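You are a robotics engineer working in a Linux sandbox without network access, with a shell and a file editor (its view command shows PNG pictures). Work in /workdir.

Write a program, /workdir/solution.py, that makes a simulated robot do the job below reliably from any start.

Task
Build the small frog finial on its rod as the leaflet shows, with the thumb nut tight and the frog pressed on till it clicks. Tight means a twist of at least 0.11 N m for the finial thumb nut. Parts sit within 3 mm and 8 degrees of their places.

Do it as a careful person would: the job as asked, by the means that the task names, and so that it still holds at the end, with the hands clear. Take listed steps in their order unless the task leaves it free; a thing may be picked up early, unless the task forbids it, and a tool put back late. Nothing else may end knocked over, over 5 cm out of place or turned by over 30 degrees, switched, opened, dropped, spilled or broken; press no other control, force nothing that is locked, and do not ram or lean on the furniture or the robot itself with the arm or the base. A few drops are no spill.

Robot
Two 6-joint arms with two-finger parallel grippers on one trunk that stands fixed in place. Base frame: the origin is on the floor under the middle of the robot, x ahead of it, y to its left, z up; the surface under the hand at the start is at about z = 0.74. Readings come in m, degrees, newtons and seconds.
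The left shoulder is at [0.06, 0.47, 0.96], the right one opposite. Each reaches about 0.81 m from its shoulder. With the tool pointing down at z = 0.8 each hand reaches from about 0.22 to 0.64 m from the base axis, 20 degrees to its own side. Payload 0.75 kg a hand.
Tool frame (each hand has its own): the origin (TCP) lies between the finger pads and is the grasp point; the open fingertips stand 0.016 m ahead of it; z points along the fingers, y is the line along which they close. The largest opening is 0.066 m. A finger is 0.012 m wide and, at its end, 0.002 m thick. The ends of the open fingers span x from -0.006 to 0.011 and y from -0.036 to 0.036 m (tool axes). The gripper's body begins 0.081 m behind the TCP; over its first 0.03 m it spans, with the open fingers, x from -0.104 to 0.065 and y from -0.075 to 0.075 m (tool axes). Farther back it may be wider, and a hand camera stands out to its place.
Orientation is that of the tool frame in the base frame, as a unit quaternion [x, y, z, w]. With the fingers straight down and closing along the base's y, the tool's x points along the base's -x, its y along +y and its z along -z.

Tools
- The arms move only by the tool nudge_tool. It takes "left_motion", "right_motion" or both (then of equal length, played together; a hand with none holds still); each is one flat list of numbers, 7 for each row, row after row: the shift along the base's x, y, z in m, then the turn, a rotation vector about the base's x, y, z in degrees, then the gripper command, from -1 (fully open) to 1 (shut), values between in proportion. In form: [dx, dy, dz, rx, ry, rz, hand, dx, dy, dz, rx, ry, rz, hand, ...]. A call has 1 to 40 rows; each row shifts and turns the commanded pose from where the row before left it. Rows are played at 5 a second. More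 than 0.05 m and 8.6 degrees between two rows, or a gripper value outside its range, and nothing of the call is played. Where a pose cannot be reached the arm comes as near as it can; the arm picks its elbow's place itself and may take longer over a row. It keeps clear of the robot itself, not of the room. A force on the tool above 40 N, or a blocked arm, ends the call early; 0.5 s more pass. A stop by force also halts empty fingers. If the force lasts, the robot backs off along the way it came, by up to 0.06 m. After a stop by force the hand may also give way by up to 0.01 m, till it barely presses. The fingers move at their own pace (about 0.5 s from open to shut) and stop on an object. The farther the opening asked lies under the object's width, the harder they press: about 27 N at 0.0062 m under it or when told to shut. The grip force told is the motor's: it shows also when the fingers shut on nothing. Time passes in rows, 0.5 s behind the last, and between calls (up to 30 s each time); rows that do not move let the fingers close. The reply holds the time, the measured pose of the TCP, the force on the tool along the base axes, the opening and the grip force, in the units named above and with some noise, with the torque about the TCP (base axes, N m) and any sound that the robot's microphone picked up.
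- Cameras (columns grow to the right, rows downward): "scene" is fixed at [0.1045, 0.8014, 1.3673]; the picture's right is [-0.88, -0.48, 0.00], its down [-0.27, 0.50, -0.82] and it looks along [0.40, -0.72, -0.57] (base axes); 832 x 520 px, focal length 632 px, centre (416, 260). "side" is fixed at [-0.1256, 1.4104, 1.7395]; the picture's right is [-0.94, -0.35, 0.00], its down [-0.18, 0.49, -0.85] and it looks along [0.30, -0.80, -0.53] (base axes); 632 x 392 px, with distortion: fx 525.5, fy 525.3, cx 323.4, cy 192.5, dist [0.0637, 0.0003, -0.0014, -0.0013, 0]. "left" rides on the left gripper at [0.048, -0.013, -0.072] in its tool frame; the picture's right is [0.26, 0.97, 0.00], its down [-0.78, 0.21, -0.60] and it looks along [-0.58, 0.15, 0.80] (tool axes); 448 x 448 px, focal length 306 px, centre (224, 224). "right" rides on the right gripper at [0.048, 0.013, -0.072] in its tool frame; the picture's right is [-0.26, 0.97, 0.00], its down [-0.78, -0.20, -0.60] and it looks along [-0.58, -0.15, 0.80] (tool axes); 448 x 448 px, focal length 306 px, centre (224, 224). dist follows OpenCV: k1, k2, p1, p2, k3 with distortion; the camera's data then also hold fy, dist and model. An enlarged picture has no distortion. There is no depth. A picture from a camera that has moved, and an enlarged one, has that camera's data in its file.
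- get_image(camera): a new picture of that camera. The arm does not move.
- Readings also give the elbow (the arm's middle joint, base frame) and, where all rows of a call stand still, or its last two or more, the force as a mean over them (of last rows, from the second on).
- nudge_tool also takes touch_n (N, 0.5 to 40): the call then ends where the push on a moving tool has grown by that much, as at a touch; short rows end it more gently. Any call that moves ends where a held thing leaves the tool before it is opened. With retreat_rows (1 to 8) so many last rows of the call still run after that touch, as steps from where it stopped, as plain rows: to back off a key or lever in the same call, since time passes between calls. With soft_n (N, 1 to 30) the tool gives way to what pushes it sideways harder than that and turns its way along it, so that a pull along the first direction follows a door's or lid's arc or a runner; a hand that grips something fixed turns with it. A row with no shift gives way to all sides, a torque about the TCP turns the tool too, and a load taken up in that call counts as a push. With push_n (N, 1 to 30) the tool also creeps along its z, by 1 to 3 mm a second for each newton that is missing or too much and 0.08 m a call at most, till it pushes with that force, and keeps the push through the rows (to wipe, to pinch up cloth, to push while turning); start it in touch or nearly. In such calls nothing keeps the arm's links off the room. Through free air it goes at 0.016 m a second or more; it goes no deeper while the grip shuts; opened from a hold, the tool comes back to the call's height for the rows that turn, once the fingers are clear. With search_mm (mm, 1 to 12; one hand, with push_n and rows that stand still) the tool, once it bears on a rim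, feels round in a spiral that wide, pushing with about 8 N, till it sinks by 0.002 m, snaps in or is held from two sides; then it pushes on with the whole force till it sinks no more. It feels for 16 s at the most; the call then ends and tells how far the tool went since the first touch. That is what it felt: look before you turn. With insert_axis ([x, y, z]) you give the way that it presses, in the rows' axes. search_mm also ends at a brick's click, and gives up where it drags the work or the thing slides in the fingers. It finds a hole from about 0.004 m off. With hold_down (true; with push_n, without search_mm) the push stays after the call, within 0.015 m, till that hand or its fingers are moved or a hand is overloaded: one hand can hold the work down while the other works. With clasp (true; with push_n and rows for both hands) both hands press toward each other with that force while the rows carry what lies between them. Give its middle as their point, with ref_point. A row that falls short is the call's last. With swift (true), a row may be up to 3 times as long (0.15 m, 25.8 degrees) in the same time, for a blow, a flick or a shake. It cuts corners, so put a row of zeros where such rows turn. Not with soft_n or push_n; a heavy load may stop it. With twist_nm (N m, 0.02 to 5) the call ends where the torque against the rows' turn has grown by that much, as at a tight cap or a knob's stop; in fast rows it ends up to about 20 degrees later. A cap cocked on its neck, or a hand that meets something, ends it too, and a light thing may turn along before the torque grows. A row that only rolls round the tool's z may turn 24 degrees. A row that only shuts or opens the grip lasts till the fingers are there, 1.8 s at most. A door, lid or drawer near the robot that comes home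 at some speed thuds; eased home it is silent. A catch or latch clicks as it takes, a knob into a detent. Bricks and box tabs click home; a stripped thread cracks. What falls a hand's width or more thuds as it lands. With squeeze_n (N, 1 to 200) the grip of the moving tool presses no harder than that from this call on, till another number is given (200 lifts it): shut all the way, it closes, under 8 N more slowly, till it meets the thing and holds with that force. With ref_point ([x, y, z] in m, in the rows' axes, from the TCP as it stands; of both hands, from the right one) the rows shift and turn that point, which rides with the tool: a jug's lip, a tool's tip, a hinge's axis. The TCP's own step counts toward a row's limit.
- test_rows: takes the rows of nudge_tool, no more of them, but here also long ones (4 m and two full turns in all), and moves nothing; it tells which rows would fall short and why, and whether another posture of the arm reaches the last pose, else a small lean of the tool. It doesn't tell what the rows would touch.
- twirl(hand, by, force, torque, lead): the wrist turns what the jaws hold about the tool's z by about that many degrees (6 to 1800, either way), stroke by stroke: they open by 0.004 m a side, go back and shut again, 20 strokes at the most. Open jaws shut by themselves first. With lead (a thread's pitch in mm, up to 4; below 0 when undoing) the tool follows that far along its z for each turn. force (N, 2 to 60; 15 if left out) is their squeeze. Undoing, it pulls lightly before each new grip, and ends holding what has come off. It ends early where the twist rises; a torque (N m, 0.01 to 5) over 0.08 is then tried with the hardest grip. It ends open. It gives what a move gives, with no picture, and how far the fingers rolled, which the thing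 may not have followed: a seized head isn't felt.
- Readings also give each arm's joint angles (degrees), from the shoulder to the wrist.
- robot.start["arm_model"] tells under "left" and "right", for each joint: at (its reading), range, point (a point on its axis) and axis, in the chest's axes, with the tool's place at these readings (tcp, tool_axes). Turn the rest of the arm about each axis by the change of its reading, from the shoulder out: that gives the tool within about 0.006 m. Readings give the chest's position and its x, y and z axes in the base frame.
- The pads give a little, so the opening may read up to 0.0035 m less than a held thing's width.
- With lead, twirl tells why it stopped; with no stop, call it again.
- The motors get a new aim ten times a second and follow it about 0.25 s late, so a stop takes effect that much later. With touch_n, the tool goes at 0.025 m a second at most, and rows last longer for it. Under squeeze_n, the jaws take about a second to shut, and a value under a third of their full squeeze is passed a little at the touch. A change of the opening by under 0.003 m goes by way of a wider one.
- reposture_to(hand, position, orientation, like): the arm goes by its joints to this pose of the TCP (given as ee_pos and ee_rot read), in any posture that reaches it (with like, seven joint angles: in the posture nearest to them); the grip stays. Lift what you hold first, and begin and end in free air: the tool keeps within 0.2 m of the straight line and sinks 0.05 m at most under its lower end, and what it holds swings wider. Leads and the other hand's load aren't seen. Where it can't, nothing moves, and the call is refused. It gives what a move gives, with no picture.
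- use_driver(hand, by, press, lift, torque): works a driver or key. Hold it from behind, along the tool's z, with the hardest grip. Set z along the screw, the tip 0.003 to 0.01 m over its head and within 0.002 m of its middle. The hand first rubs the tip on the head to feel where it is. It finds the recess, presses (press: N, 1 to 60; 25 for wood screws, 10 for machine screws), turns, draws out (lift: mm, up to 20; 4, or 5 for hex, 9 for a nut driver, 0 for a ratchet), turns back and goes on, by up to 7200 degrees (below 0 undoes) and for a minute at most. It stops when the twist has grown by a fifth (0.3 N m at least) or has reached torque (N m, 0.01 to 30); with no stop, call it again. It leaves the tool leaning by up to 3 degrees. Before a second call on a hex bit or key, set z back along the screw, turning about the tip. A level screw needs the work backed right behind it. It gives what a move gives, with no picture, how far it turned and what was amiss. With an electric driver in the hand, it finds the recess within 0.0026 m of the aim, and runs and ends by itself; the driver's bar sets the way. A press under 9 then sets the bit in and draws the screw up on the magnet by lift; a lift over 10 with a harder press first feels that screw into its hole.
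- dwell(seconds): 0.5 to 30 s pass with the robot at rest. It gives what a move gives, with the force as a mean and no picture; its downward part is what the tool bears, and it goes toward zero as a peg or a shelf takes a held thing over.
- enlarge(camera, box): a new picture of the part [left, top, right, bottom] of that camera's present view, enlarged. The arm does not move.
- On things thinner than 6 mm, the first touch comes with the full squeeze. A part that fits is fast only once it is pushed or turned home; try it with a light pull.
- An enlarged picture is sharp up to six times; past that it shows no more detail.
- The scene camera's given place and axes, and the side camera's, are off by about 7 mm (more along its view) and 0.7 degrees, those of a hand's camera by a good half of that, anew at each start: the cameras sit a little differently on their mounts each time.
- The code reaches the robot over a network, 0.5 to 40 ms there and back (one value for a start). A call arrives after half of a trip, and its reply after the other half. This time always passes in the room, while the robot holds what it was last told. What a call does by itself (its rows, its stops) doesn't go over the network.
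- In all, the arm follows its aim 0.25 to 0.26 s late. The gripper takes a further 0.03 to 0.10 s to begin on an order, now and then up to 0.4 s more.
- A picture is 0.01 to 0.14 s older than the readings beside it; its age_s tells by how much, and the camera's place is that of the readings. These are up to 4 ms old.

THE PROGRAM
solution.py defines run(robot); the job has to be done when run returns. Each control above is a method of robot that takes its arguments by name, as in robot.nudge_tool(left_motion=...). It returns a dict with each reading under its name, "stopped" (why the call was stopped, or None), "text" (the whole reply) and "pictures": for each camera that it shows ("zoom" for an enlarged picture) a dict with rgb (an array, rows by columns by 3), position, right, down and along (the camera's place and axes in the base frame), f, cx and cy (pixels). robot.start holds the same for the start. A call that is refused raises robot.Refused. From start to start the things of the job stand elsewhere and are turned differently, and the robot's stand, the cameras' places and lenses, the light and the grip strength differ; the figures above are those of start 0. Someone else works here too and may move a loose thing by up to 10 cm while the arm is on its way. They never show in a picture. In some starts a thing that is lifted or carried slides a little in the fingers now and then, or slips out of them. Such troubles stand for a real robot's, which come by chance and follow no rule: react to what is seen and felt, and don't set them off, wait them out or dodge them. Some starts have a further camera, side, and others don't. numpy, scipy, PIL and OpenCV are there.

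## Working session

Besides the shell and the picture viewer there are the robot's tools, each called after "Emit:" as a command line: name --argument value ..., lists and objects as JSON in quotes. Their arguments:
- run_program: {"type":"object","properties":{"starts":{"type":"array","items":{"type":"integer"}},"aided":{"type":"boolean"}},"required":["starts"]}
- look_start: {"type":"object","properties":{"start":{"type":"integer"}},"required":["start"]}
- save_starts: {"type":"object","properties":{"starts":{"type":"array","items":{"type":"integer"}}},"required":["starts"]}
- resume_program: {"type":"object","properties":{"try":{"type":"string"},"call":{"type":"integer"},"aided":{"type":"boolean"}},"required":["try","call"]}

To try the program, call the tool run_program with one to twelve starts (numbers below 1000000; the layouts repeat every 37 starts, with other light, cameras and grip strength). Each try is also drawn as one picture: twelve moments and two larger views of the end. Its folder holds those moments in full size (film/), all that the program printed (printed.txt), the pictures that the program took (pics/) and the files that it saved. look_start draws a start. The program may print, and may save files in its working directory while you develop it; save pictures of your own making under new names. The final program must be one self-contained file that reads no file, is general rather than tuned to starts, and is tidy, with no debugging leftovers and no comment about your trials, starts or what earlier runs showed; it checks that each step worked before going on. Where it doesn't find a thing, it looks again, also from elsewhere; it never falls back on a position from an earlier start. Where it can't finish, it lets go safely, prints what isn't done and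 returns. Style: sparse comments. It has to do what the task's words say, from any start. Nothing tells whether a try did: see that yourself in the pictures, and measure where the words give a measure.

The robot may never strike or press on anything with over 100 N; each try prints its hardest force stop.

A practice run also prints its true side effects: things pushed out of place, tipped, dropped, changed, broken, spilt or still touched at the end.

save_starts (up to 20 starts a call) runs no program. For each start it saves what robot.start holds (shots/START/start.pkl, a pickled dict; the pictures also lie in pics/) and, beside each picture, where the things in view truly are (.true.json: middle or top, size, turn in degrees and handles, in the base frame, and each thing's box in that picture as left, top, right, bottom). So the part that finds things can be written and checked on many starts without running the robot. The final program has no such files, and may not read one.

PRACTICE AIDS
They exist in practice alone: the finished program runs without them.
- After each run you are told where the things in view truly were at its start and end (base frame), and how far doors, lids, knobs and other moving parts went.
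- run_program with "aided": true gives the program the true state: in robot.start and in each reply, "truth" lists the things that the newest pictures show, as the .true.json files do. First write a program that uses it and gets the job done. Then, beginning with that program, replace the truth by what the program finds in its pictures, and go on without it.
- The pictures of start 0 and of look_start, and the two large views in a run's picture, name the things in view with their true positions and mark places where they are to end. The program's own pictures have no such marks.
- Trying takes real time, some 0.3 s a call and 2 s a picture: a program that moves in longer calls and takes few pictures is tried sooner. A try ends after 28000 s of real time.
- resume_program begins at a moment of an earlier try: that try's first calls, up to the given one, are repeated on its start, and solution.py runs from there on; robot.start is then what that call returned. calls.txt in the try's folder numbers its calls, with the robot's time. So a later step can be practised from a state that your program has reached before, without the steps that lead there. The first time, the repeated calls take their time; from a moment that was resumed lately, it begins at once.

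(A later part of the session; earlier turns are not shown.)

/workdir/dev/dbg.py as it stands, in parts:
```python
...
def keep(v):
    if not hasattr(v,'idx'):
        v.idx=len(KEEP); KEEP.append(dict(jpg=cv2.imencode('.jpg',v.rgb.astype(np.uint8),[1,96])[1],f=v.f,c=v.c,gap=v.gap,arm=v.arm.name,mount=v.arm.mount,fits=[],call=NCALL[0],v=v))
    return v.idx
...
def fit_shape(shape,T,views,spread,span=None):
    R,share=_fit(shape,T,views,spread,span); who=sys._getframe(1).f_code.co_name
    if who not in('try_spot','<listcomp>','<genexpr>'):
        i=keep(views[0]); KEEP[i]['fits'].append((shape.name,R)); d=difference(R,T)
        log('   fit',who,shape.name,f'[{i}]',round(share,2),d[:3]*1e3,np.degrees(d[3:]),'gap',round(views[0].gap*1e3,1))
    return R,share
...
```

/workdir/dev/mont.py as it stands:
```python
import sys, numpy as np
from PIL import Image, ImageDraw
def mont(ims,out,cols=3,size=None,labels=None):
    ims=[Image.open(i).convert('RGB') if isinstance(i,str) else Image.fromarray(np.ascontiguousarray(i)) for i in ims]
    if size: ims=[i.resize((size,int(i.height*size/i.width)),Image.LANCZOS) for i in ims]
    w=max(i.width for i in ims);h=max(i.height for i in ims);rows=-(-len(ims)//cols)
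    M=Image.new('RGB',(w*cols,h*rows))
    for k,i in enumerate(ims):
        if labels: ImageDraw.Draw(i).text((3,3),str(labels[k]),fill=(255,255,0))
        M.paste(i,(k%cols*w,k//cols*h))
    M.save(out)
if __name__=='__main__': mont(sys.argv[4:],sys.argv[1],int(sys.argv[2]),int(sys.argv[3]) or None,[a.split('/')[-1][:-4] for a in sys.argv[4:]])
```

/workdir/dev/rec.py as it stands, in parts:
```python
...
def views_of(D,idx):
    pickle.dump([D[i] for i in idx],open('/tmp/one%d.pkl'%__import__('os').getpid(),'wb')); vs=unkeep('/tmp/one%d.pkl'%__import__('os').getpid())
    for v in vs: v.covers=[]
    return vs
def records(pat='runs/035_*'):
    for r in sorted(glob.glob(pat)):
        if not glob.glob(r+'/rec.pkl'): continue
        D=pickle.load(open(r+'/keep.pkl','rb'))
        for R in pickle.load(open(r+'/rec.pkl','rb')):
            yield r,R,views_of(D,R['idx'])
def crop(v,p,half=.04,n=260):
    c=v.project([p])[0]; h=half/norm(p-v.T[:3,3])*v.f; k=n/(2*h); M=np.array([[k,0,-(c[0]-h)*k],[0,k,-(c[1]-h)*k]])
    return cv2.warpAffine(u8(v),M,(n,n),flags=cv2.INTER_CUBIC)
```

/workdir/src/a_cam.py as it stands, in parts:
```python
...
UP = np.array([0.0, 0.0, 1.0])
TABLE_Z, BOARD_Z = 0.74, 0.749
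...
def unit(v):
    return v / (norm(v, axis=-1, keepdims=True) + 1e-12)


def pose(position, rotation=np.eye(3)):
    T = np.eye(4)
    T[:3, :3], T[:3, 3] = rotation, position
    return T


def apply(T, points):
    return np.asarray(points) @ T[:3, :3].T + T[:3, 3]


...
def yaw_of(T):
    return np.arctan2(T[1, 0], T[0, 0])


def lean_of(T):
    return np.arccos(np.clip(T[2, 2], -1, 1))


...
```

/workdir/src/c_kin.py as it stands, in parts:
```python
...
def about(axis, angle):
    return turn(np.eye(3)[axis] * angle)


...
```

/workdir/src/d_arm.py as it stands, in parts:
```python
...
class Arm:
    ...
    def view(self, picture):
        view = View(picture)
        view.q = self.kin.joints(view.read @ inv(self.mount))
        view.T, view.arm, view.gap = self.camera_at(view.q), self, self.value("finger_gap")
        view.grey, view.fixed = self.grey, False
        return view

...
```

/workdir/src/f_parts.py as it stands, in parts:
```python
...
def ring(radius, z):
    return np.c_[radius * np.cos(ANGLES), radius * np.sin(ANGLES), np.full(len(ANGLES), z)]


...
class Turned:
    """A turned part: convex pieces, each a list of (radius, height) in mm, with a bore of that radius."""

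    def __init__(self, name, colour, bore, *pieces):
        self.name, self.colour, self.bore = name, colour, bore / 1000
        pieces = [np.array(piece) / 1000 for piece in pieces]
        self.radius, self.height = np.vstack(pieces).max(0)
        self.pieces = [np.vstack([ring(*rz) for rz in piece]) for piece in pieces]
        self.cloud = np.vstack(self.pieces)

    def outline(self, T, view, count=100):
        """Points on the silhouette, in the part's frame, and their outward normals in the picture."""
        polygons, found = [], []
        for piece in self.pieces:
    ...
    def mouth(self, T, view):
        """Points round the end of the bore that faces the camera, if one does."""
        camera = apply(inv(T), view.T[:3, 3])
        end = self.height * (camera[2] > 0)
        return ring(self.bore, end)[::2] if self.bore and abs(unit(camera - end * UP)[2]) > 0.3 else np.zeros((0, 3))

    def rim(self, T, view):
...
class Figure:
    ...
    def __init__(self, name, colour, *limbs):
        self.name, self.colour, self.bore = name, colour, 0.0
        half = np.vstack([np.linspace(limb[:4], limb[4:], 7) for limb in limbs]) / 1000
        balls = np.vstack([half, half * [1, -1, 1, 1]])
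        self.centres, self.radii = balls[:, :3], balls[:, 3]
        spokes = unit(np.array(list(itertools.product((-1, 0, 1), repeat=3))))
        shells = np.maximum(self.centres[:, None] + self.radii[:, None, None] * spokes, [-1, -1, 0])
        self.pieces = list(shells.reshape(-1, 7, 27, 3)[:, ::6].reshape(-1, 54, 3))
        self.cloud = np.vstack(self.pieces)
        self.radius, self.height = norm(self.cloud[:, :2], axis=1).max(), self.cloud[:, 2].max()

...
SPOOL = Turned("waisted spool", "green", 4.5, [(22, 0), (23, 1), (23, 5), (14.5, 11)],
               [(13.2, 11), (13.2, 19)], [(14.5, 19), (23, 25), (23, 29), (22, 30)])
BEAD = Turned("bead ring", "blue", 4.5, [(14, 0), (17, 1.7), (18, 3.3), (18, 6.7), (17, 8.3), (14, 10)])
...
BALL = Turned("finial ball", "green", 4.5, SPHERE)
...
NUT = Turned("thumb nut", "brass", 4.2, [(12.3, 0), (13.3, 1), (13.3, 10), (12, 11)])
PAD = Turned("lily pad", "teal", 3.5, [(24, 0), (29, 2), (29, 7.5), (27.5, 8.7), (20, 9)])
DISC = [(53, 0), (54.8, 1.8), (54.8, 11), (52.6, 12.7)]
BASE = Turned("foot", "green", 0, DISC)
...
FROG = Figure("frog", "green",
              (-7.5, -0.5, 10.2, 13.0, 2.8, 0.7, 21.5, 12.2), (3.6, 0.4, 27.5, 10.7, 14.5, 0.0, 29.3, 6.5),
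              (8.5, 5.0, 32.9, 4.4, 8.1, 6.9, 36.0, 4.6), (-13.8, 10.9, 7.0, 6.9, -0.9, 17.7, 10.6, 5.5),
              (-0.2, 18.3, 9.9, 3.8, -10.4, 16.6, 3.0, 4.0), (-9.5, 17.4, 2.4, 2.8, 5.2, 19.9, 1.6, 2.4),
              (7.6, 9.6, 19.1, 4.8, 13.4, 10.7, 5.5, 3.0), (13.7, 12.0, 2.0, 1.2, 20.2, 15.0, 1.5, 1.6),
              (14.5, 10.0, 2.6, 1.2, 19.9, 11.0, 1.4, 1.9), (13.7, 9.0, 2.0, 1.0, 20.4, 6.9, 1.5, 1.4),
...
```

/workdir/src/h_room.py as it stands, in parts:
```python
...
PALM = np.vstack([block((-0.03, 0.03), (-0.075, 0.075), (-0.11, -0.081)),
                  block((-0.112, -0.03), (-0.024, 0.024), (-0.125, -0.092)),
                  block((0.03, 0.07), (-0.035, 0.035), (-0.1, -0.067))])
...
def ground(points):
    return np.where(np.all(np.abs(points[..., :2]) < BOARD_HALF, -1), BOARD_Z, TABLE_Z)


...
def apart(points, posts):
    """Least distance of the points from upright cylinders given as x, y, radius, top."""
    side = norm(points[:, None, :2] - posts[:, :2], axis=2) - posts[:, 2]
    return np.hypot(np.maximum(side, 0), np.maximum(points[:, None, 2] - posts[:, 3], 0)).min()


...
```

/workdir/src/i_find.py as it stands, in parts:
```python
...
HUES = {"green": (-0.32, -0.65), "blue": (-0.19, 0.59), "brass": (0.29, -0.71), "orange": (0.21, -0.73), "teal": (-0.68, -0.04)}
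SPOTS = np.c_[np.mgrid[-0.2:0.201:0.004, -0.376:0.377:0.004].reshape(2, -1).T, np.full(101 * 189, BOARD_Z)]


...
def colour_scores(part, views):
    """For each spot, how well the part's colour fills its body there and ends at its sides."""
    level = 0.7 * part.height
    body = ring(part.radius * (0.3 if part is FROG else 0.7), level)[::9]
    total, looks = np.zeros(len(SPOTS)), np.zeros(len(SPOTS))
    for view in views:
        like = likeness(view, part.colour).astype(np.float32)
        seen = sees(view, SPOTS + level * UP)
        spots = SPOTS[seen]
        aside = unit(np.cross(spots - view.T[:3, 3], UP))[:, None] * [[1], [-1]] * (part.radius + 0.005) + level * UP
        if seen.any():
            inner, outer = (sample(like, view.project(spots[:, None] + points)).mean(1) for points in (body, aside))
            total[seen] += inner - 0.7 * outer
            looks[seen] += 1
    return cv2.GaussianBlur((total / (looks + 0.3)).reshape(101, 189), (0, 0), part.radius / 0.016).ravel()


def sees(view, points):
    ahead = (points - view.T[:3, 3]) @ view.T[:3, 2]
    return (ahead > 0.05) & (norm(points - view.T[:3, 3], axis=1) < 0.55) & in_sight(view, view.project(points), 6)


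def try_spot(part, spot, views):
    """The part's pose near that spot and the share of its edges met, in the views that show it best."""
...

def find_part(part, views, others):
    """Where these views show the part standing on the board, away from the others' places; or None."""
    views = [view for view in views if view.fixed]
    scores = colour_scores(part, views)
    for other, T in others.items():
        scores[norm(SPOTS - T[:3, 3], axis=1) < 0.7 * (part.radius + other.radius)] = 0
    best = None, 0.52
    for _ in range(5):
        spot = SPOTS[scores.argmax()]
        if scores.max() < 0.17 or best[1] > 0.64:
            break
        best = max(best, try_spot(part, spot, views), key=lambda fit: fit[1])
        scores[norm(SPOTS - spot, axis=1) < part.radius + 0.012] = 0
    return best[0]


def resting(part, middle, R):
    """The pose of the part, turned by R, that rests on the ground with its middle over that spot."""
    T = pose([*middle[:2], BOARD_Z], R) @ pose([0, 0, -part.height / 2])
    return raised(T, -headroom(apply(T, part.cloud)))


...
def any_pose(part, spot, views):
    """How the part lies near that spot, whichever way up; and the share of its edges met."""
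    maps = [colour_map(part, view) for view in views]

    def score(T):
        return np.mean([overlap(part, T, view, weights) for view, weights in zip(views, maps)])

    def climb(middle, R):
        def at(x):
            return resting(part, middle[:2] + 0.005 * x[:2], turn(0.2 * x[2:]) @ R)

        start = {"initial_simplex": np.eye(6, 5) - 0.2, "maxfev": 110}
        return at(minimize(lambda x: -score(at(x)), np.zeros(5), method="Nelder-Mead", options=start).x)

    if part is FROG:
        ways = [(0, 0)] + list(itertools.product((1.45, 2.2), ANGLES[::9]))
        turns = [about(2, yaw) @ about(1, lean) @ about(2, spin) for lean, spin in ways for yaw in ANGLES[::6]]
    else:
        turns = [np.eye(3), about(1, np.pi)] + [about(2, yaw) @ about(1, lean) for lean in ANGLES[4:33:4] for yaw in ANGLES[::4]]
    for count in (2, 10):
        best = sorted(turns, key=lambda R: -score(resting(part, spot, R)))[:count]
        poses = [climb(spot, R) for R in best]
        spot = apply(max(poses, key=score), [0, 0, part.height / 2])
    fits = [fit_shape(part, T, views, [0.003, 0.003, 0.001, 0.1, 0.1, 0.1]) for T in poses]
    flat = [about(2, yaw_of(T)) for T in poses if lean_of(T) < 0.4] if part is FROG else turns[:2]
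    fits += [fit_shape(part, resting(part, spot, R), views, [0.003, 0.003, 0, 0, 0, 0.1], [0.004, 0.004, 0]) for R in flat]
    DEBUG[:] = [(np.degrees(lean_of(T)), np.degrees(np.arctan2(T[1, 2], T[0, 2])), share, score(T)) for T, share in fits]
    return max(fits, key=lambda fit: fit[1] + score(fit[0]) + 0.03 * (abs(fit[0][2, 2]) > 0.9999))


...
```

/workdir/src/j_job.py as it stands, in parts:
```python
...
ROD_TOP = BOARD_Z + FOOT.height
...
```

```bash
cd /workdir && cat dev/dbg.py dev/r.sh dev/kv.py dev/off.py dev/rec.py dev/ld.py; cat tmp/o6.py; cat tmp/t20.py; ls runs | tail -8
```

```text
import pickle, sys, time, base64, traceback
np.set_printoptions(suppress=True,linewidth=200,precision=1)
KEEP=[]; OUT=[]; RIG=[None]; NCALL=[0]; JOB=[None]
def log(*a): OUT.append(f"{NCALL[0]:4d} {RIG[0].state['time'] if RIG[0] else 0:7.1f} "+' '.join(str(round(float(x),3)) if isinstance(x,(float,np.floating)) else str(x) for x in a))
def keep(v):
    if not hasattr(v,'idx'):
        v.idx=len(KEEP); KEEP.append(dict(jpg=cv2.imencode('.jpg',v.rgb.astype(np.uint8),[1,96])[1],f=v.f,c=v.c,gap=v.gap,arm=v.arm.name,mount=v.arm.mount,fits=[],call=NCALL[0],v=v))
    return v.idx
def dump():
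    for k in KEEP:
        v=k.pop('v',None)
        if v is not None: k.update(T=v.T,fixed=v.fixed,grey=v.grey,eye=v.arm.eye,covers=v.covers)
    pickle.dump(KEEP,open('keep.pkl','wb')); open('log.txt','w').write('\n'.join(OUT)+'\n')
def slim():
    for k in KEEP[:-30]:
        v=k.pop('v',None)
        if v is not None: k.update(T=v.T,fixed=v.fixed,grey=v.grey,eye=v.arm.eye,covers=v.covers)
_call=Rig.call
def call2(self,control,**k):
    RIG[0]=self; NCALL[0]+=1; r=_call(self,control,**k)
    extra=[l for l in r['text'].split('\n') if l.strip() and not l.startswith(('left_','right_','chest','time','left joints','right joints'))]
    if control!='get_image' and (extra or r['stopped']): log('   REPLY',control,r['stopped'],extra)
    return r
Rig.call=call2
_look=Arm.look
def look2(self):
    v=_look(self); keep(v); slim()
    if not v.fixed: log('   nofix',v.idx)
    return v
Arm.look=look2
_fit=fit_shape
def fit_shape(shape,T,views,spread,span=None):
    R,share=_fit(shape,T,views,spread,span); who=sys._getframe(1).f_code.co_name
    if who not in('try_spot','<listcomp>','<genexpr>'):
        i=keep(views[0]); KEEP[i]['fits'].append((shape.name,R)); d=difference(R,T)
        log('   fit',who,shape.name,f'[{i}]',round(share,2),d[:3]*1e3,np.degrees(d[3:]),'gap',round(views[0].gap*1e3,1))
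    return R,share
_try=try_spot
def try_spot(part,spot,views):
    r=_try(part,spot,views); log('   option',part.name,round(r[1],2),r[0][:2,3]*1e3,round(np.degrees(yaw_of(r[0])))); return r
def show(x):
    if isinstance(x,(Turned,Figure,Arm)): return x.name
    if isinstance(x,np.ndarray): return str(x[:3,3]*1e3) if x.shape==(4,4) else '' if x.ndim>1 else str(x)
    if isinstance(x,(float,np.floating)): return str(round(float(x),4))
    if isinstance(x,tuple): return '('+' '.join(map(show,x))+')'
    return '' if isinstance(x,(list,View)) else str(x)
def traced(name,ck=False):
    f=getattr(Job,name)
    def g(self,*a):
        JOB[0]=self
        if ck: ckpt(self,name+'_'+'_'.join(show(x).split()[-1] for x in a[:1] if not isinstance(x,Arm)))
        log(name,*map(show,a))
        try: r=f(self,*a)
        except Trouble as e: log('TROUBLE in',name,e); raise
        if r is not None and show(r): log('  ->',name,show(r))
        return r
    setattr(Job,name,g)
for n in 'plan_righting plan_release pick put_down plan_relay thread press slide_down let_go rise_on_rod run_down tighten recover withdraw take_stock leave hover'.split(): traced(n)
traced('mount',True)
_twist=Arm.twist
def twist2(self):
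    t=_twist(self); log('   twist',t,'F',np.array(self.value('wrist_force')),'gap',self.value('finger_gap')*1e3); return t
Arm.twist=twist2
_glide=Arm.glide
def glide2(self,T,speed=0.15,learn=1.0):
    r=_glide(self,T,speed,learn)
    if not learn: log('   push miss',(self.tool()-T)[:3,3]*1e3,'F',np.array(self.value('wrist_force')))
    return r
Arm.glide=glide2
PN={p.name:p for p in ORDER+[FOOT]}
def ckpt(J,name):
    A={n:{k:v for k,v in a.__dict__.items() if k not in('rig','kin')}|{'sh':a.kin.shoulder} for n,a in J.rig.arms.items()}
    d=dict(arms=A,places={p.name:T for p,T in J.places.items()},built=[p.name for p in J.built],to_do=[p.name for p in J.to_do],n=NCALL[0],state={k:v for k,v in J.rig.state.items() if k!='pictures'},left_at=J.left_at)
    pickle.dump(d,open(name+'.pkl','wb'))
def restore(robot,d):
    J=Job.__new__(Job); J.rig=rig=Rig.__new__(Rig); rig.robot=robot; rig.state=d['state']|dict(robot.start); rig.arms={}; rig.clicks=0; J.load=J.picked_from=None; J.left_at=d['left_at']; NCALL[0]=d['n']; RIG[0]=rig
    for n,x in d['arms'].items():
        a=Arm.__new__(Arm); a.__dict__.update(x); a.rig=rig; a.kin=Kinematics(x['sh']); rig.arms[n]=a
    J.arms=list(rig.arms.values()); J.places={PN[k]:T for k,T in d['places'].items()}; J.built=[PN[k] for k in d['built']]; J.to_do=[PN[k] for k in d['to_do']]
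    return J
_run=run
def run(robot):
    t=time.time()
    try:
        if 'CK' in globals():
            global Job
            J=restore(robot,CK); J.set_out=lambda:None; J0=Job
            class Job(J0):
                def __new__(c,*a): return J
        _run(robot)
    except Exception: traceback.print_exc(file=sys.stdout)
    finally:
        dump(); print('calls',NCALL[0],'time',RIG[0].state['time'],'cpu',round(time.process_time()),'real',round(time.time()-t))
#!/bin/bash
# build a resume test: r.sh ckpt.pkl [extra]
cd /workdir; python3 - "$1" <<'P' > tmp/ck.py
import sys,base64,pickle
b=open(sys.argv[1],'rb').read(); print('CK=pickle.loads(base64.b64decode(%r))'%base64.b64encode(b)); print('resume at call',pickle.loads(b)['n'],file=sys.stderr)
P
dev/b.sh dev/dbg.py tmp/ck.py "${@:2}"
exec(open('dev/ld.py').read())
# usage: kv.py run idx...   (c suffix = crop, r = raw)
D=pickle.load(open(glob.glob(f'runs/{sys.argv[1]}*/keep.pkl')[0],'rb')); PN={p.name:p for p in ORDER+[FOOT]}; ims=[]
for a in sys.argv[2:]:
    pickle.dump([D[int(a.rstrip('cr'))]],open('tmp/one.pkl','wb')); v=unkeep('tmp/one.pkl')[0]; v.covers=[]
    if v.fits and 'r' not in a: ims.append(draw(v,[(PN[n],T) for n,T in v.fits[::-1]],None if a.endswith('c') else (np.array([224,224]),224)))
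    else: ims.append(u8(v))
mont(ims,'tmp/a.png',min(4,len(ims)),400,labels=sys.argv[2:])
exec(open('/workdir/dev/ld.py').read())
PN={p.name:p for p in ORDER+[FOOT]}
def offline(path):
    d=pickle.load(open(path,'rb'))
    J=Job.__new__(Job); J.rig=rig=Rig.__new__(Rig); rig.state=d['state']; rig.arms={}; rig.clicks=0; J.load=J.picked_from=None; J.left_at=d['left_at']
    for n,x in d['arms'].items():
        a=Arm.__new__(Arm); a.__dict__.update(x); a.rig=rig; a.kin=Kinematics(x['sh']); rig.arms[n]=a
    J.arms=list(rig.arms.values()); J.places={PN[k]:T for k,T in d['places'].items()}; J.built=[PN[k] for k in d['built']]; J.to_do=[PN[k] for k in d['to_do']]
    return J
def teleport(a,T):
    F=a.kin.forward(a.joints_for(T)); a.rig.state[a.name+'_ee_pos']=F[:3,3]; a.rig.state[a.name+'_ee_rot']=Rotation.from_matrix(F[:3,:3]).as_quat()
exec(open('/workdir/dev/ld.py').read())
PN={p.name:p for p in ORDER+[FOOT]}
def views_of(D,idx):
    pickle.dump([D[i] for i in idx],open('/tmp/one%d.pkl'%__import__('os').getpid(),'wb')); vs=unkeep('/tmp/one%d.pkl'%__import__('os').getpid())
    for v in vs: v.covers=[]
    return vs
def records(pat='runs/035_*'):
    for r in sorted(glob.glob(pat)):
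        if not glob.glob(r+'/rec.pkl'): continue
        D=pickle.load(open(r+'/keep.pkl','rb'))
        for R in pickle.load(open(r+'/rec.pkl','rb')):
            yield r,R,views_of(D,R['idx'])
def crop(v,p,half=.04,n=260):
    c=v.project([p])[0]; h=half/norm(p-v.T[:3,3])*v.f; k=n/(2*h); M=np.array([[k,0,-(c[0]-h)*k],[0,k,-(c[1]-h)*k]])
    return cv2.warpAffine(u8(v),M,(n,n),flags=cv2.INTER_CUBIC)
import glob, json, pickle, sys, numpy as np
from PIL import Image
sys.path.insert(0,'/workdir/dev')
from mont import mont
for _f in sorted(glob.glob('/workdir/src/*.py')): exec(compile(open(_f).read(),_f,'exec'))
np.set_printoptions(suppress=True,linewidth=170,precision=2)
def loadpic(p):
    d=json.load(open(p[:-4]+'.json')); d['rgb']=np.array(Image.open(p).convert('RGB')); return d
def start(s): return pickle.load(open(f'/workdir/shots/{s}/start.pkl','rb'))
def truth(s):
    th={}
    for f in glob.glob(f'/workdir/shots/{s}/pics/*.true.json'):
        for t in json.load(open(f))['things']: th[t['name']]=t
    return th
class Dummy: pass
def unkeep(path):
    out=[]
    for d in pickle.load(open(path,'rb')):
        if 'jpg' in d: d['rgb']=cv2.imdecode(d['jpg'],1)
        v=View(dict(rgb=d['rgb'],f=d['f'],cx=d['c'][0],cy=d['c'][1],position=d['T'][:3,3],right=d['T'][:3,0],down=d['T'][:3,1],along=d['T'][:3,2]))
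        for k in d:
            if k not in('rgb','f','c','T','arm'): setattr(v,k,d[k])
        v.arm=Dummy(); v.arm.name=d['arm']; v.arm.eye=d['eye']; v.arm.mount=d['mount']; v.arm.side=SIDE[d['arm']]; out.append(v)
    return out
def u8(v): return np.ascontiguousarray(v.rgb.astype(np.uint8))
def draw(v,items,crop=None,size=448,pad=1.3):
    """items: list of (shape,T)"""
    uvs=[v.project(apply(T,contour(s,T,v)[0])) for s,T in items]
    allp=np.vstack(uvs+[v.project([items[0][1][:3,3]])])
    if crop is None:
        c=(allp.min(0)+allp.max(0))/2; h=max(np.ptp(allp,axis=0).max()/2*pad,12)
    else: c,h=crop
    k=size/(2*h); M=np.array([[k,0,(-(c[0]-h)+.5)*k-.5],[0,k,(-(c[1]-h)+.5)*k-.5]])
    im=cv2.warpAffine(u8(v),M,(size,size),flags=cv2.INTER_CUBIC)
    for uv,col in zip(uvs,[(255,0,0),(0,255,255),(255,0,255),(255,255,0)]*5):
        for p in (uv-(c-h))*k-.5: cv2.circle(im,tuple(int(round(x*16)) for x in p),16,col,-1,cv2.LINE_AA,4)
    return im
exec(open('dev/rec.py').read())
import time
rng=np.random.default_rng(int(sys.argv[1])); ims=[];lab=[]
for k,(r,R,vs) in enumerate(records(sys.argv[3] if len(sys.argv)>3 else 'runs/035_*')):
    if R['part']=='survey' or k%2!=int(sys.argv[2]): continue
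    P=PN[R['part']]; t=time.time(); T,sh=any_pose(P,R['centre']+np.r_[rng.normal(0,.006,2),0],vs)
    L=np.degrees(lean_of(T)); D=sorted(DEBUG,key=lambda d:-d[2]-d[3]); b=D[0]; sym=P in(SPOOL,BEAD,BALL,NUT)
    ax=lambda d: about(2,np.radians(d[1]))@about(1,np.radians(d[0]))[:,2]
    o=[d for d in D if (abs(ax(d)@ax(b)) if sym else ax(d)@ax(b))<.9]
    print(r[-7:],f"{P.name:13s} true {R['tilt']:3d} got {L:4.0f} err",(apply(T,[0,0,P.height/2])-R['centre'])*1e3,f'share {sh:.2f} best',np.array(b),'other',np.array(o[0]) if o else '',f'{time.time()-t:.0f}s',flush=True)
TRUE={'plinth disc':PLINTH,'waisted spool':SPOOL,'bead ring':BEAD,'flared cup':CUP,'finial ball':BALL,'neck collar':COLLAR,'finial thumb nut':NUT,'lily pad':PAD,'weighted finial foot':FOOT,'little frog':FROG}
TR={}; REC=[]
_c3=Rig.call
def c3(self,control,**k):
    r=_c3(self,control,**k)
    for t in r.get('truth') or []: TR[t['name']]=t
    return r
Rig.call=c3
def _run(robot):
    for t in robot.start['truth']: TR[t['name']]=t
    J=Job(robot); B=np.array(TR['finial project board']['centre'])*[1,1,0]
    for arm in J.arms: arm.locate(arm.view(robot.start['pictures'][arm.name]))
    for arm in J.arms: J.get_bearings(arm)
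    yaw=np.mean([a.errors[5] for a in J.arms]); name={v:k for k,v in TRUE.items()}
    def tc(P): return about(2,yaw)@(np.array(TR[name[P]]['centre'])-B)
    def sync():
        for P in name:
            if name[P] in TR: J.places[P]=pose([*tc(P)[:2],BOARD_Z],about(2,np.radians(TR[name[P]]['yaw']-90)))
    sync(); rng=np.random.default_rng(int(abs(TR['little frog']['centre'][1])*1e4)); mode=int(abs(TR['little frog']['yaw']))
    def record(P,tag):
        c=tc(P); arm=min(J.arms,key=lambda a:norm(a.shoulder()-c)); idx=[]
        for side in (0,1.4,-1.4): idx.append(J.look_at(arm,np.r_[c[:2],.76],.19,side).idx)
        REC.append(dict(part=P.name,tag=tag,centre=tc(P),tilt=TR[name[P]].get('tilt'),yaw=TR[name[P]]['yaw'],idx=idx)); pickle.dump(REC,open('rec.pkl','wb'))
        print(P.name,tag,tc(P)*1e3,TR[name[P]].get('tilt'))
    for P in ORDER:
        try:
            if TR[name[P]].get('tilt',0)>5: record(P,'start'); continue
            if P in (PLINTH,CUP,COLLAR,PAD,BALL): record(P,'start')
            c,arm,tilt,h=cheapest([(lambda r:(r[0]-6*abs(t),a,t,r[1]))(J.gripping(P,J.places[P],a,t,J.headings(J.places[P],a,P is FROG))) for a in J.arms for t in -TILTS[6:]])
            G=grip_on(P,J.places[P],h,tilt); ut=tilt+(np.pi if P in (PLINTH,CUP,COLLAR,PAD) else rng.uniform(1.3,1.9))
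            place=J.plan_release(P,arm,inv(G)@J.places[P],ut); J.pick(P,arm,G); J.put_down(place)
            for a in J.arms: J.withdraw(a)
            J.look_at(arm,place[:3,3],.28); sync(); record(P,f'turned {np.degrees(lean_of(place)):.0f} at {place[:2,3]*1e3}')
        except Trouble as e:
            print(P.name,'TROUBLE',e)
            for a in J.arms: J.withdraw(a)
            if J.load: J.put_down(J.picked_from)
            sync()
    idx=[v.idx for st in STATIONS[:1] for a in J.arms for v in J.survey(a,st)]
    REC.append(dict(part='survey',idx=idx,centres={P.name:(tc(P),TR[name[P]].get('tilt')) for P in name})); pickle.dump(REC,open('rec.pkl','wb'))
034_start7
034_start8
034_start9
035_start10
035_start12
035_start19
035_start5
036_start10
```

```bash
cd /workdir && cat > tmp/p1.py <<'E'
exec(open('dev/rec.py').read())
ims=[];lab=[]
for r,R,vs in records():
    if R['part']=='lily pad':
        print(r,R['tag'],R['centre'],R['tilt'],R['idx'])
        if '19' in r:
          for v in vs: ims.append(crop(v,R['centre'],.04,400)); lab.append(R['tag'][:12])
mont(ims,'tmp/a.png',3,400,labels=lab)
E
python3 tmp/p1.py; cat runs/036_start10/printed.txt | head -20; cat tmp/t21.py | head -30
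```

```text
runs/035_start10 start [-0.11  0.08  0.75] 0 [58, 59, 60]
runs/035_start12 start [-0.11 -0.06  0.75] 0 [54, 55, 56]
runs/035_start19 start [-0.15  0.13  0.75] 0 [59, 60, 61]
runs/035_start19 turned 112 at [-95.3 140.7] [-0.08  0.17  0.75] 180 [66, 67, 68]
right hand would fall short: row 1 (row 1: the arm would meet the robot's body; short by 0.134 m and 0.0 degrees; no clear posture reaches the last pose from here)
0.1 vert [0.209, 0.209, 0.198, 0.193, 0.105]
0.1 cam35 [0.28, 0.28, 0.275, 0.193, 0.105]
0.1 mot35 [0.105, 0.105, 0.105, 0.105, 0.105]
0.1 cam75 [0.384, 0.379, 0.368, 0.28, 0.275]
0 vert [0.209, 0.209, 0.198, 0.193, 0.105]
0 cam35 [0.28, 0.28, 0.275, 0.193, 0.105]
0 mot35 [0.105, 0.105, 0.105, 0.105, 0.105]
0 cam75 [0.412, 0.395, 0.384, 0.324, 0.155]
-0.15 vert [0.204, 0.204, 0.193, 0.188, 0.105]
-0.15 cam35 [0.28, 0.28, 0.27, 0.193, 0.105]
-0.15 mot35 [0.105, 0.105, 0.105, 0.105, 0.105]
-0.15 cam75 [0.395, 0.39, 0.368, 0.28, 0.105]
-0.3 vert [0.209, 0.204, 0.193, 0.188, 0.105]
-0.3 cam35 [0.28, 0.28, 0.275, 0.193, 0.105]
-0.3 mot35 [0.105, 0.105, 0.105, 0.105, 0.105]
-0.3 cam75 [0.264, 0.27, 0.27, 0.27, 0.182]
def run(robot):
    rig=Rig(robot); a=rig.arms['right']; T0=a.reading()
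    def ok(T):
        d=difference(T,T0); r=robot.test_rows(right_motion=[float(v) for v in (*d[:3],*np.degrees(d[3:]),-1)])
        return 'body' not in r['text'], r['text']
    print(ok(pose([.1,0,.76],tool_axes(0)))[1][:400])
    for y in (0.1,0,-.15,-.3):
      for tag,h,t in (('vert',0,0),('cam35',0,.61),('mot35',np.pi,-.61),('cam75',0,1.3)):
        out=[]
        for z in (.76,.78,.8,.83,.87):
            lo,hi=.1,.45
            for _ in range(6):
                m=(lo+hi)/2
                if ok(pose([m,y,z],tool_axes(h+.01,t)))[0]: hi=m
                else: lo=m
            out.append(round(hi,3))
        print(y,tag,out)
```

View /workdir/tmp/a.png

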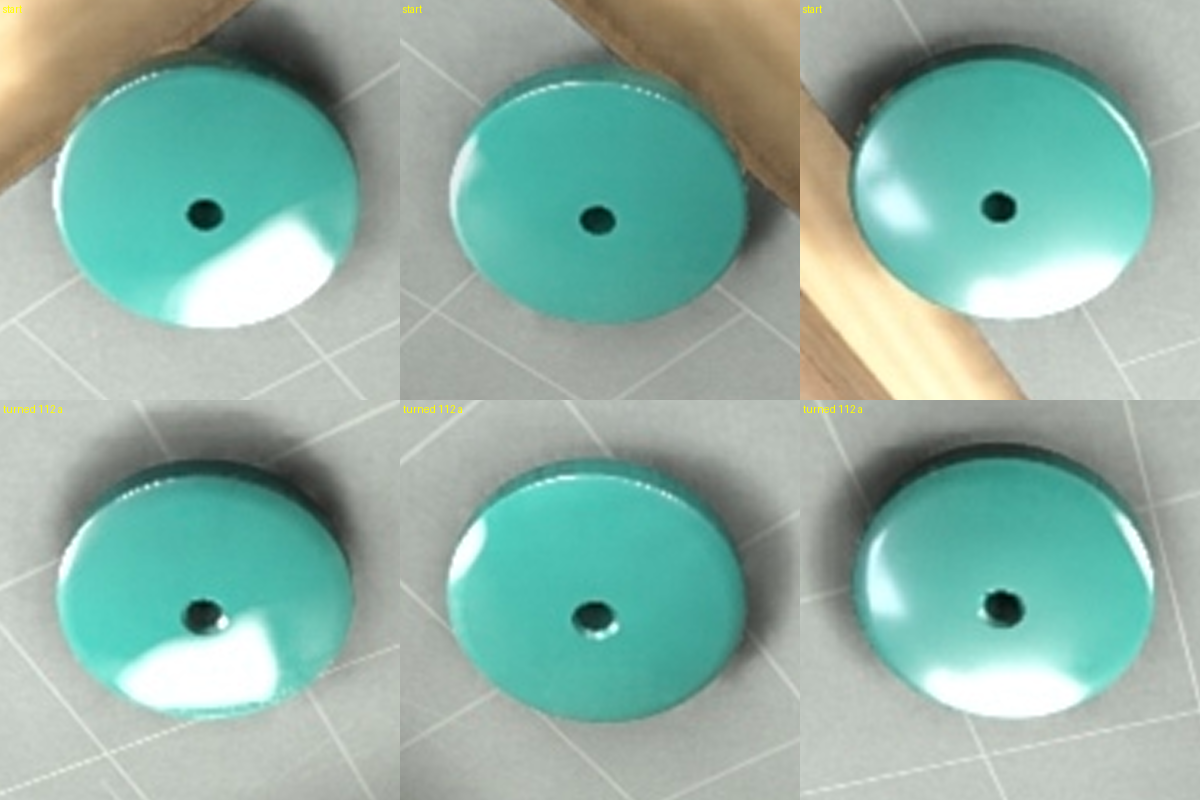

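```bash
cd /workdir && cat > tmp/p2.py <<'E'
exec(open('dev/rec.py').read())
S=[(R,vs) for r,R,vs in records() if R['part']=='lily pad']
def mk(x):
    r0,z1,z2,r3,h=x[:5]
    P=Turned('p','teal',3.5,[(r0,0),((r0+29)/2+0.2*(29-r0),z1*0.3),(29,z1),(29,z2),(r3,h)])
    def mouth(T,view):
        camera=apply(inv(T),view.T[:3,3]); up=camera[2]>0
        return ring((x[5] if up else x[6])/1000,P.height*up)[::2]
    P.mouth=mouth
    return P
def sh(P,R,vs,flip):
    T=resting(P,R['centre'],about(1,np.pi*flip))
    return fit_shape(P,T,vs,[.003,.003,0,0,0,0],[.004,.004,0])[1]
def tab(P): return np.array([[sh(P,R,vs,f) for f in (0,1)] for R,vs in S])
print(tab(PAD))
def cost(x):
    P=mk(x); s=[sh(P,R,vs,R['tilt']>90) for R,vs in S]; return -(np.mean(s[:3])+s[3])/2
x0=np.array([25,2,7.5,27.5,9,3.5,4.3])
r=minimize(cost,x0,method='Nelder-Mead',options=dict(initial_simplex=np.vstack([x0,x0+np.diag([1,.7,.5,.5,.4,.2,.3])]),maxfev=150))
print(r.x,r.fun); print(tab(mk(r.x)))
E
time python3 tmp/p2.py
```

```text
[[0.68 0.6 ]
 [0.79 0.71]
 [0.74 0.67]
 [0.52 0.59]]
[24.83  2.66  7.45 27.65  9.08  3.32  4.25] -0.744871720152434
[[0.76 0.47]
 [0.82 0.54]
 [0.77 0.46]
 [0.5  0.71]]
real	0m25.592s
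user	0m25.557s
sys	0m0.216s
```

```bash
cd /workdir && cat runs/035_start19/printed.txt | head -40; grep -v "fit \|push miss" runs/035_start19/log.txt | head -120; grep -n "nut" runs/034_start12/log.txt | head -30
```

```text
plinth disc start [-136.  -190.8  755. ] 0
plinth disc TROUBLE the fingers do not get down beside the plinth disc
waisted spool turned 93 at [-16.2 272. ] [-12.6 282.9 771. ] 90
bead ring turned 82 at [  7.1 100. ] [ 20.5  99.1 754. ] 0
flared cup start [ 135.8 -148.3  757. ] 0
flared cup turned 112 at [  45.  -281.4] [  50.7 -314.7  757. ] 180
finial ball start [ 40.9 207.2 774. ] 0
finial ball turned 84 at [ 59.5 -25. ] [ 56.    0.3 775. ] 83
neck collar start [  62.  -181.7  756. ] 0
neck collar TROUBLE the fingers do not get down beside the neck collar
thumb nut start [-181.1   23.   752. ] 31
lily pad start [-151.7  129.2  753. ] 0
lily pad turned 112 at [-95.3 140.7] [-81.9 166.6 753. ] 180
frog turned 85 at [ -45.  -265.6] [ -40.7 -232.2  762. ] 128
calls 255 time 784.2 cpu 26 real 732
  10    36.3    nofix 7
  18    77.5 plan_release plinth disc right [ 1.7  0.  11.3] 2.5307
  18    77.5   -> plan_release [  45.  -289.3  810.5]
  18    77.5 pick plinth disc right [-139.9 -183.9  757.3]
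  23    93.2    nofix 16
  30   102.2 TROUBLE in pick the fingers do not get down beside the plinth disc
  30   102.2 withdraw left
  32   104.3 withdraw right
  36   111.4 plan_release waisted spool left [-15.2   0.   29.4] 0.9752
  36   111.4   -> plan_release [-16.2 272.  773.3]
  36   111.4 pick waisted spool left [ 41.9  85.5 781. ]
  39   127.4    nofix 18
  45   135.7 put_down [-16.2 272.  773.3]
  50   154.7 let_go 0.8212
  52   157.3 withdraw left
  56   163.7 withdraw right
  63   194.3 plan_release bead ring left [ 1.7  0.  11.3] 0.8153
  63   194.3   -> plan_release [  7.1 100.  766.3]
  63   194.3 pick bead ring left [-157.2  207.5  757.3]
  65   202.2    nofix 25
  74   214.7 put_down [  7.1 100.  766.3]
  79   228.7 let_go 0.8101
  81   231.6 withdraw left
  85   238.4 withdraw right
  97   288.1 plan_release flared cup right [-3.7  0.  18.2] 2.4871
  97   288.1   -> plan_release [  45.  -281.4  809.2]
  97   288.1 pick flared cup right [ 131.7 -155.3  765.7]
  99   295.7    nofix 35
 106   305.6 put_down [  45.  -281.4  809.2]
 108   320.7    nofix 36
 111   325.8 let_go 0.852
 113   329.1 withdraw left
 115   331.2 withdraw right
 129   394.5 plan_release finial ball left [-13.9   0.   27.9] 0.7245
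 129   394.5   -> plan_release [ 59.5 -25.  774.4]
 129   394.5 pick finial ball left [ 34.7 201.2 779. ]
 131   400.8    nofix 45
 138   410.9 put_down [ 59.5 -25.  774.4]
 143   421.9 let_go 0.8299
 145   425.0 withdraw left
 149   431.4 withdraw right
 164   490.1 plan_release neck collar right [ 1.7 -0.  11.3] 2.5307
 164   490.1   -> plan_release [  45.  -139.3  810.5]
 164   490.1 pick neck collar right [  66.  -189.5  757.3]
 170   502.4 TROUBLE in pick the fingers do not get down beside the neck collar
 170   502.4 withdraw left
 172   504.4 withdraw right
 181   541.3    nofix 58
 185   566.5 plan_release lily pad left [ 1.7  0.  11.3] 2.5307
 185   566.5   -> plan_release [-95.3 140.7 810.5]
 185   566.5 pick lily pad left [-154.8  121.9  757.3]
 187   573.4    nofix 63
 193   582.6 put_down [-95.3 140.7 810.5]
 194   589.0    nofix 64
 197   594.1 let_go 0.8615
 199   597.0 withdraw left
 203   602.9 withdraw right
 210   633.8 plan_release frog right [-4.2  0.  17.4] 1.1303
 210   633.8   -> plan_release [ -45.  -265.6  769. ]
 210   633.8 pick frog right [ -69.1 -210.9  765.3]
 222   664.8 put_down [ -45.  -265.6  769. ]
 224   678.1    nofix 71
 228   684.2 let_go 0.8163
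 230   687.9 withdraw left
 232   690.0 withdraw right
9:  14    53.7    option thumb nut 0.44 [-184.3  -75.7] 0
10:  14    53.7    option thumb nut 0.15 [-196.2  230.3] 0
11:  14    53.7    option thumb nut 0.27 [-65.4 345.4] 0
12:  14    53.7    option thumb nut 0.13 [-196.   317.7] 0
13:  14    53.7    option thumb nut 0.22 [-120.1  362.9] 0
24:  28   113.3    option thumb nut 0.57 [-180.9  -75.2] 0
25:  28   113.3    option thumb nut 0.15 [-193.7  211.1] 0
26:  28   113.3    option thumb nut 0.25 [-108.   361.8] 0
27:  28   113.3    option thumb nut 0.17 [-193.7  104.8] 0
28:  28   113.3    option thumb nut 0.0 [-192.  244.] 0
181: 186   447.9 mount thumb nut
182: 186   447.9 pick thumb nut right 0.5672 -0.5639
183: 187   455.6    fit refit thumb nut [64] 0.4 [-2.5  1.1 -0. ] [-0. -0.  0.] gap 65.8
184: 187   455.6 TROUBLE in pick the thumb nut is not seen where it was
185: 187   455.6 recover thumb nut 
190: 206   516.7    option thumb nut 0.52 [-184.5  -76.3] 0
191: 206   516.7    option thumb nut 0.09 [-194.4  355.1] 0
192: 206   516.7    option thumb nut 0.17 [-185.1  -25.7] 0
193: 206   516.7    option thumb nut 0.13 [-195.9  234.6] 0
194: 206   516.7    option thumb nut 0.21 [-189.8  -46.4] 0
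198: 207   528.0 pick thumb nut right 0.5672 -0.8199
199: 209   541.2    fit refit thumb nut [78] 0.4 [2.5 1.9 0. ] [ 0. -0. -0.] gap 65.8
200: 209   541.2 TROUBLE in pick the thumb nut is not seen where it was
201: 209   541.2 recover thumb nut 
206: 228   600.0    option thumb nut 0.58 [-180.9  -74.7] 0
207: 228   600.0    option thumb nut 0.15 [-193.6  222.1] 0
208: 228   600.0    option thumb nut 0.16 [-193.5  269.7] 0
209: 228   600.0    option thumb nut 0.1 [-190.2  200.8] 0
210: 228   600.0    option thumb nut 0.17 [-193.5  107. ] 0
214: 230   609.2 pick thumb nut right 0.5672 -0.5634
```

```bash
cd /workdir && cat > tmp/p3.py <<'E'
exec(open('dev/rec.py').read())
r='runs/035_start19'; D=pickle.load(open(r+'/keep.pkl','rb')); R=pickle.load(open(r+'/rec.pkl','rb'))[-1]
c=R['centres']['foot'][0]; print(c*1e3)
for i in range(len(D)):
    v=views_of(D,[i])[0]; T=pose([*c[:2],BOARD_Z])
    if v.fixed and sees(v,c*[1,1,0]+ring(.055,BOARD_Z+.01)).mean()>.45:
        T,s=fit_shape(BASE,T,[v],[.01,.01,0,0,0,0],[.015,.015,0]); print(i,D[i]['call'],v.arm.name,T[:2,3]*1e3,round(s,2))
E
python3 tmp/p3.py
```

```text
[-82.79 -38.46 841.  ]
0 2 left [-89.51 -36.69] 0.82
4 6 left [-90.05 -36.87] 0.82
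5 7 left [-90.12 -37.04] 0.72
6 9 right [-89.62 -36.7 ] 0.65
10 13 right [-89.99 -36.63] 0.8
11 14 right [-89.61 -36.47] 0.85
12 15 right [-89.54 -36.4 ] 0.79
19 47 left [-87.85 -33.83] 0.11
23 63 left [-90.65 -38.34] 0.65
30 92 left [-90.13 -37.26] 0.7
39 122 right [-90.36 -35.62] 0.72
43 129 left [-90.06 -38.07] 0.65
52 162 right [-84.47 -37.77] 0.8
56 178 left [-83.68 -38.34] 0.75
57 179 left [-83.91 -38.37] 0.74
59 182 left [-83.81 -38.58] 0.75
65 206 left [-84.24 -38.37] 0.79
68 210 left [-84.3  -38.95] 0.65
74 239 right [-84.3  -37.46] 0.81
80 247 left [-84.5  -38.27] 0.84
81 248 left [-84.38 -38.21] 0.76
82 250 right [-83.73 -38.11] 0.59
86 254 right [-84.24 -38.17] 0.73
87 255 right [-83.88 -38.  ] 0.83
```

```bash
cd /workdir && cat > tmp/p4.py <<'E'
exec(open('dev/rec.py').read())
r='runs/035_start19'; D=pickle.load(open(r+'/keep.pkl','rb'))
for i in range(42,54):
    d=D[i]; T=d['T']@inv(d['eye']); rod=np.linspace([-.09,-.037,.85],[-.09,-.037,ROD_TOP],10); L=apply(inv(T),rod)
    print(i,d['call'],d['arm'],T[:3,3]*1e3,'z',T[:3,2],'x',T[:3,0],'rod top in tool',L[-1]*1e3,'palm',round(apart(apply(T,PALM),np.array([[-.09,-.037,.004,ROD_TOP]]))*1e3))
E
python3 tmp/p4.py; sed -n 129,165p runs/035_start19/calls.txt | cut -c1-150
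```

```text
42 127 left [ 13.24 155.71 852.84] z [ 0.16  0.17 -0.97] x [-0.63 -0.74 -0.24] rod top in tool [ 188.61  -47.63 -128.35] palm 119
43 129 left [ 52.73 262.57 857.65] z [-0.11 -0.19 -0.98] x [ 0.35  0.91 -0.22] rod top in tool [-339.38  -26.5    -1.58] palm 241
44 130 left [ 33.66 198.69 844.63] z [ 0.48  0.45 -0.75] x [0.57 0.5  0.66] rod top in tool [-129.53   89.63 -232.26] palm 103
45 131 left [ 34.46 201.76 815.92] z [ 0.49  0.47 -0.74] x [0.53 0.52 0.68] rod top in tool [-109.08   85.8  -259.  ] palm 104
46 139 left [ 46.49   6.28 851.17] z [ 0.34 -0.57 -0.75] x [-0.37  0.65 -0.66] rod top in tool [ -32.15 -138.78  -83.68] palm 60
47 152 left [-41.23  48.35 934.27] z [ 0.22 -0.23 -0.95] x [-0.65  0.69 -0.32] rod top in tool [-26.5  -94.18   9.6 ] palm 91
48 154 right [  2.44 -81.41 794.62] z [ 0.22  0.58 -0.78] x [-0.3  -0.72 -0.62] rod top in tool [ -90.61  104.21 -103.74] palm 40
49 155 right [ 63.69 -75.35 823.27] z [-0.09  0.47 -0.88] x [ 0.17 -0.86 -0.48] rod top in tool [-111.37  143.7   -64.89] palm 101
50 159 right [-32.29  45.19 849.13] z [ 0.81 -0.12 -0.57] x [-0.56  0.12 -0.82] rod top in tool [-47.11 -87.85 -85.35] palm 11
51 161 right [   7.84 -199.99  850.8 ] z [ 0.17  0.12 -0.98] x [-0.85 -0.48 -0.21] rod top in tool [-12.11 191.66 -78.21] palm 113
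52 162 right [  68.15 -236.33  840.6 ] z [-0.1   0.17 -0.98] x [ 0.34 -0.92 -0.2 ] rod top in tool [-255.13   81.33  -41.05] palm 158
53 164 right [  34.15 -131.71  845.85] z [ 0.16 -0.15 -0.98] x [-0.64  0.74 -0.22] rod top in tool [ 129.92  -29.25 -119.78] palm 59
129 287.1 s nudge_tool
130 288.1 s nudge_tool
131 288.1 s get_image
132 293.4 s nudge_tool
133 293.4 s get_image
134 295.7 s nudge_tool
135 295.7 s get_image
136 297.1 s nudge_tool
137 298.4 s nudge_tool
138 299.8 s nudge_tool
139 300.9 s nudge_tool
140 302.1 s nudge_tool
141 303.7 s nudge_tool
142 305.6 s nudge_tool
143 314.4 s nudge_tool
144 320.7 s nudge_tool
145 320.8 s get_image
146 323.5 s nudge_tool
147 324.7 s nudge_tool
148 325.8 s nudge_tool
149 327.4 s nudge_tool
150 329.1 s nudge_tool
151 330.2 s nudge_tool
152 331.2 s nudge_tool
153 332.5 s nudge_tool
154 333.4 s nudge_tool
155 335.8 s nudge_tool
156 337.5 s nudge_tool
157 345.2 s nudge_tool
158 345.2 s get_image
159 347.5 s nudge_tool
160 347.6 s get_image
161 354.0 s nudge_tool
162 354.1 s get_image
163 362.8 s nudge_tool
164 366.1 s nudge_tool
165 366.1 s get_image
```

```bash
cd /workdir && python3 - <<'E'
import re
def sub(path,a,b,n=1):
    s=open(path).read(); assert s.count(a)>=1,(path,a); assert n==0 or s.count(a)==n,(path,a,s.count(a)); open(path,'w').write(s.replace(a,b))
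f='src/f_parts.py'
sub(f,'''    """A turned part: convex pieces, each a list of (radius, height) in mm, with a bore of that radius."""

    def __init__(self, name, colour, bore, *pieces):
        self.name, self.colour, self.bore = name, colour, bore / 1000
''','''    """A turned part, in mm: its bore's radius at bottom and top, and convex pieces as lists of (radius, height)."""

    def __init__(self, name, colour, bore, *pieces):
        self.name, self.colour, self.bore = name, colour, np.broadcast_to(bore, 2) / 1000
''')
sub(f,'''        end = self.height * (camera[2] > 0)
        return ring(self.bore, end)[::2] if self.bore and abs(unit(camera - end * UP)[2]) > 0.3 else np.zeros((0, 3))
''','''        radius, end = (self.bore[1], self.height) if camera[2] > 0 else (self.bore[0], 0)
        return ring(radius, end)[::2] if radius and abs(unit(camera - end * UP)[2]) > 0.3 else np.zeros((0, 3))
''')
sub(f,'self.name, self.colour, self.bore = name, colour, 0.0','self.name, self.colour = name, colour')
sub(f,'PAD = Turned("lily pad", "teal", 3.5, [(24, 0), (29, 2), (29, 7.5), (27.5, 8.7), (20, 9)])','PAD = Turned("lily pad", "teal", (4.25, 3.3), [(24.8, 0), (27.7, 0.8), (29, 2.6), (29, 7.5), (27.6, 9)])')
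s=open(f).read().rstrip('\n')+'\nREVERSIBLE = (SPOOL, BEAD, BALL, NUT)\n'; open(f,'w').write(s)
f='src/i_find.py'
sub(f,'''SPOTS = np.c_[np.mgrid[-0.2:0.201:0.004, -0.376:0.377:0.004].reshape(2, -1).T, np.full(101 * 189, BOARD_Z)]
''','''SPOT_GRID = np.mgrid[-0.26:0.201:0.004, -0.44:0.441:0.004].T
SPOTS = np.dstack([SPOT_GRID, ground(SPOT_GRID)]).reshape(-1, 3)
''')
sub(f,'.reshape(101, 189)','.reshape(SPOT_GRID.shape[:2])')
s=open(f).read(); i=s.index('def find_part'); j=s.index('def resting')
s=s[:i]+'''def likely_spots(part, views, others):
    """Up to five spots, the best first, that have the part's colour and lie away from the others' places."""
    scores, spots = colour_scores(part, views), []
    for other, T in others.items():
        scores[norm(SPOTS - T[:3, 3], axis=1) < 0.7 * (part.radius + other.radius)] = 0
    while len(spots) < 5 and scores.max() > 0.17:
        spots.append(SPOTS[scores.argmax()])
        scores[norm(SPOTS - spots[-1], axis=1) < part.radius + 0.012] = 0
    return spots


def find_part(part, views, others):
    """Where these views show the part standing upright; or None."""
    views, best = [view for view in views if view.fixed], (None, 0.52)
    for spot in likely_spots(part, views, others):
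        if best[1] < 0.64:
            best = max(best, try_spot(part, spot, views), key=lambda fit: fit[1])
    return best[0]


'''+s[j:]
i=s.index('    flat = [about(2, yaw_of(T))')
s=s[:i]+'''    flat = [try_spot(part, resting(part, spot, np.eye(3))[:3, 3], views)[0], resting(part, spot, about(1, np.pi))]
    fits += [fit_shape(part, T, views, [0.003, 0.003, 0, 0, 0, 0.1], [0.004, 0.004, 0]) for T in flat]
    merits = [share + score(T) + 0.03 * (abs(T[2, 2]) > 0.9999) for T, share in fits]
    T = fits[np.argmax(merits)][0]
    DEBUG[:] = [(np.degrees(lean_of(T)), np.degrees(np.arctan2(T[1, 2], T[0, 2])), share, score(T)) for T, share in fits]
    if part in REVERSIBLE and T[2, 2] < 0:
        T = T @ pose(part.height * UP, about(1, np.pi))
    if lean_of(T) < 0.12:
        T = resting(part, apply(T, [0, 0, part.height / 2]), about(2, yaw_of(T)))
    return T, max(merits)


DEBUG = []
'''
open(f,'w').write(s)
E
cat > tmp/p5.py <<'E'
exec(open('dev/ld.py').read())
print(FROG.radius,FROG.height)
import re,collections
best=collections.defaultdict(list)
for f in glob.glob('runs/03[34]_*/log.txt'):
    cur=collections.defaultdict(list)
    for l in open(f):
        m=re.match(r'\s*(\d+).*option (.*?) ([\d.]+) \[',l)
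        if m: cur[m[1],m[2]].append(float(m[3]))
    for (c,p),v in cur.items(): v.sort(); best[p].append((v[-1],v[-2] if len(v)>1 else 0))
for p,v in best.items(): v=np.array(v); print(p,np.sort(v[:,0])[:14],'second',np.sort(v[:,1])[-4:])
E
python3 tmp/p5.py
```

```text
0.026744130343550016 0.0405999999999954
foot [0.34 0.53 0.53 0.54 0.71 0.72 0.74 0.74 0.74 0.75 0.75 0.76 0.77 0.78] second [0.  0.  0.  0.3]
plinth disc [0.63 0.74 0.75 0.78 0.79 0.79 0.79 0.8  0.81 0.81 0.82 0.84 0.85 0.86] second [0.   0.   0.   0.14]
waisted spool [0.75 0.78 0.79 0.79 0.79 0.8  0.81 0.81 0.82 0.82 0.82 0.82 0.85 0.85] second [0.   0.39 0.44 0.5 ]
bead ring [0.66 0.71 0.71 0.72 0.72 0.73 0.76 0.77 0.8  0.8  0.8  0.83 0.83 0.84] second [0. 0. 0. 0.]
flared cup [0.65 0.67 0.68 0.7  0.71 0.75 0.75 0.78 0.78 0.79 0.79 0.79 0.8  0.81] second [0. 0. 0. 0.]
finial ball [0.66 0.69 0.71 0.73 0.74 0.74 0.76 0.77 0.77 0.77 0.78 0.78 0.79 0.79] second [0. 0. 0. 0.]
neck collar [0.73 0.74 0.75 0.75 0.75 0.76 0.77 0.77 0.78 0.78 0.8  0.8  0.81 0.82] second [0. 0. 0. 0.]
thumb nut [0.19 0.44 0.52 0.52 0.52 0.57 0.57 0.57 0.58 0.74 0.77 0.78 0.78 0.8 ] second [0.21 0.23 0.25 0.27]
lily pad [0.65 0.66 0.67 0.69 0.69 0.69 0.69 0.7  0.71 0.73 0.73 0.74 0.74 0.75] second [0. 0. 0. 0.]
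frog [0.33 0.35 0.38 0.38 0.39 0.4  0.42 0.63 0.63 0.68 0.7  0.7  0.7  0.7 ] second [0.33 0.35 0.39 0.41]
```

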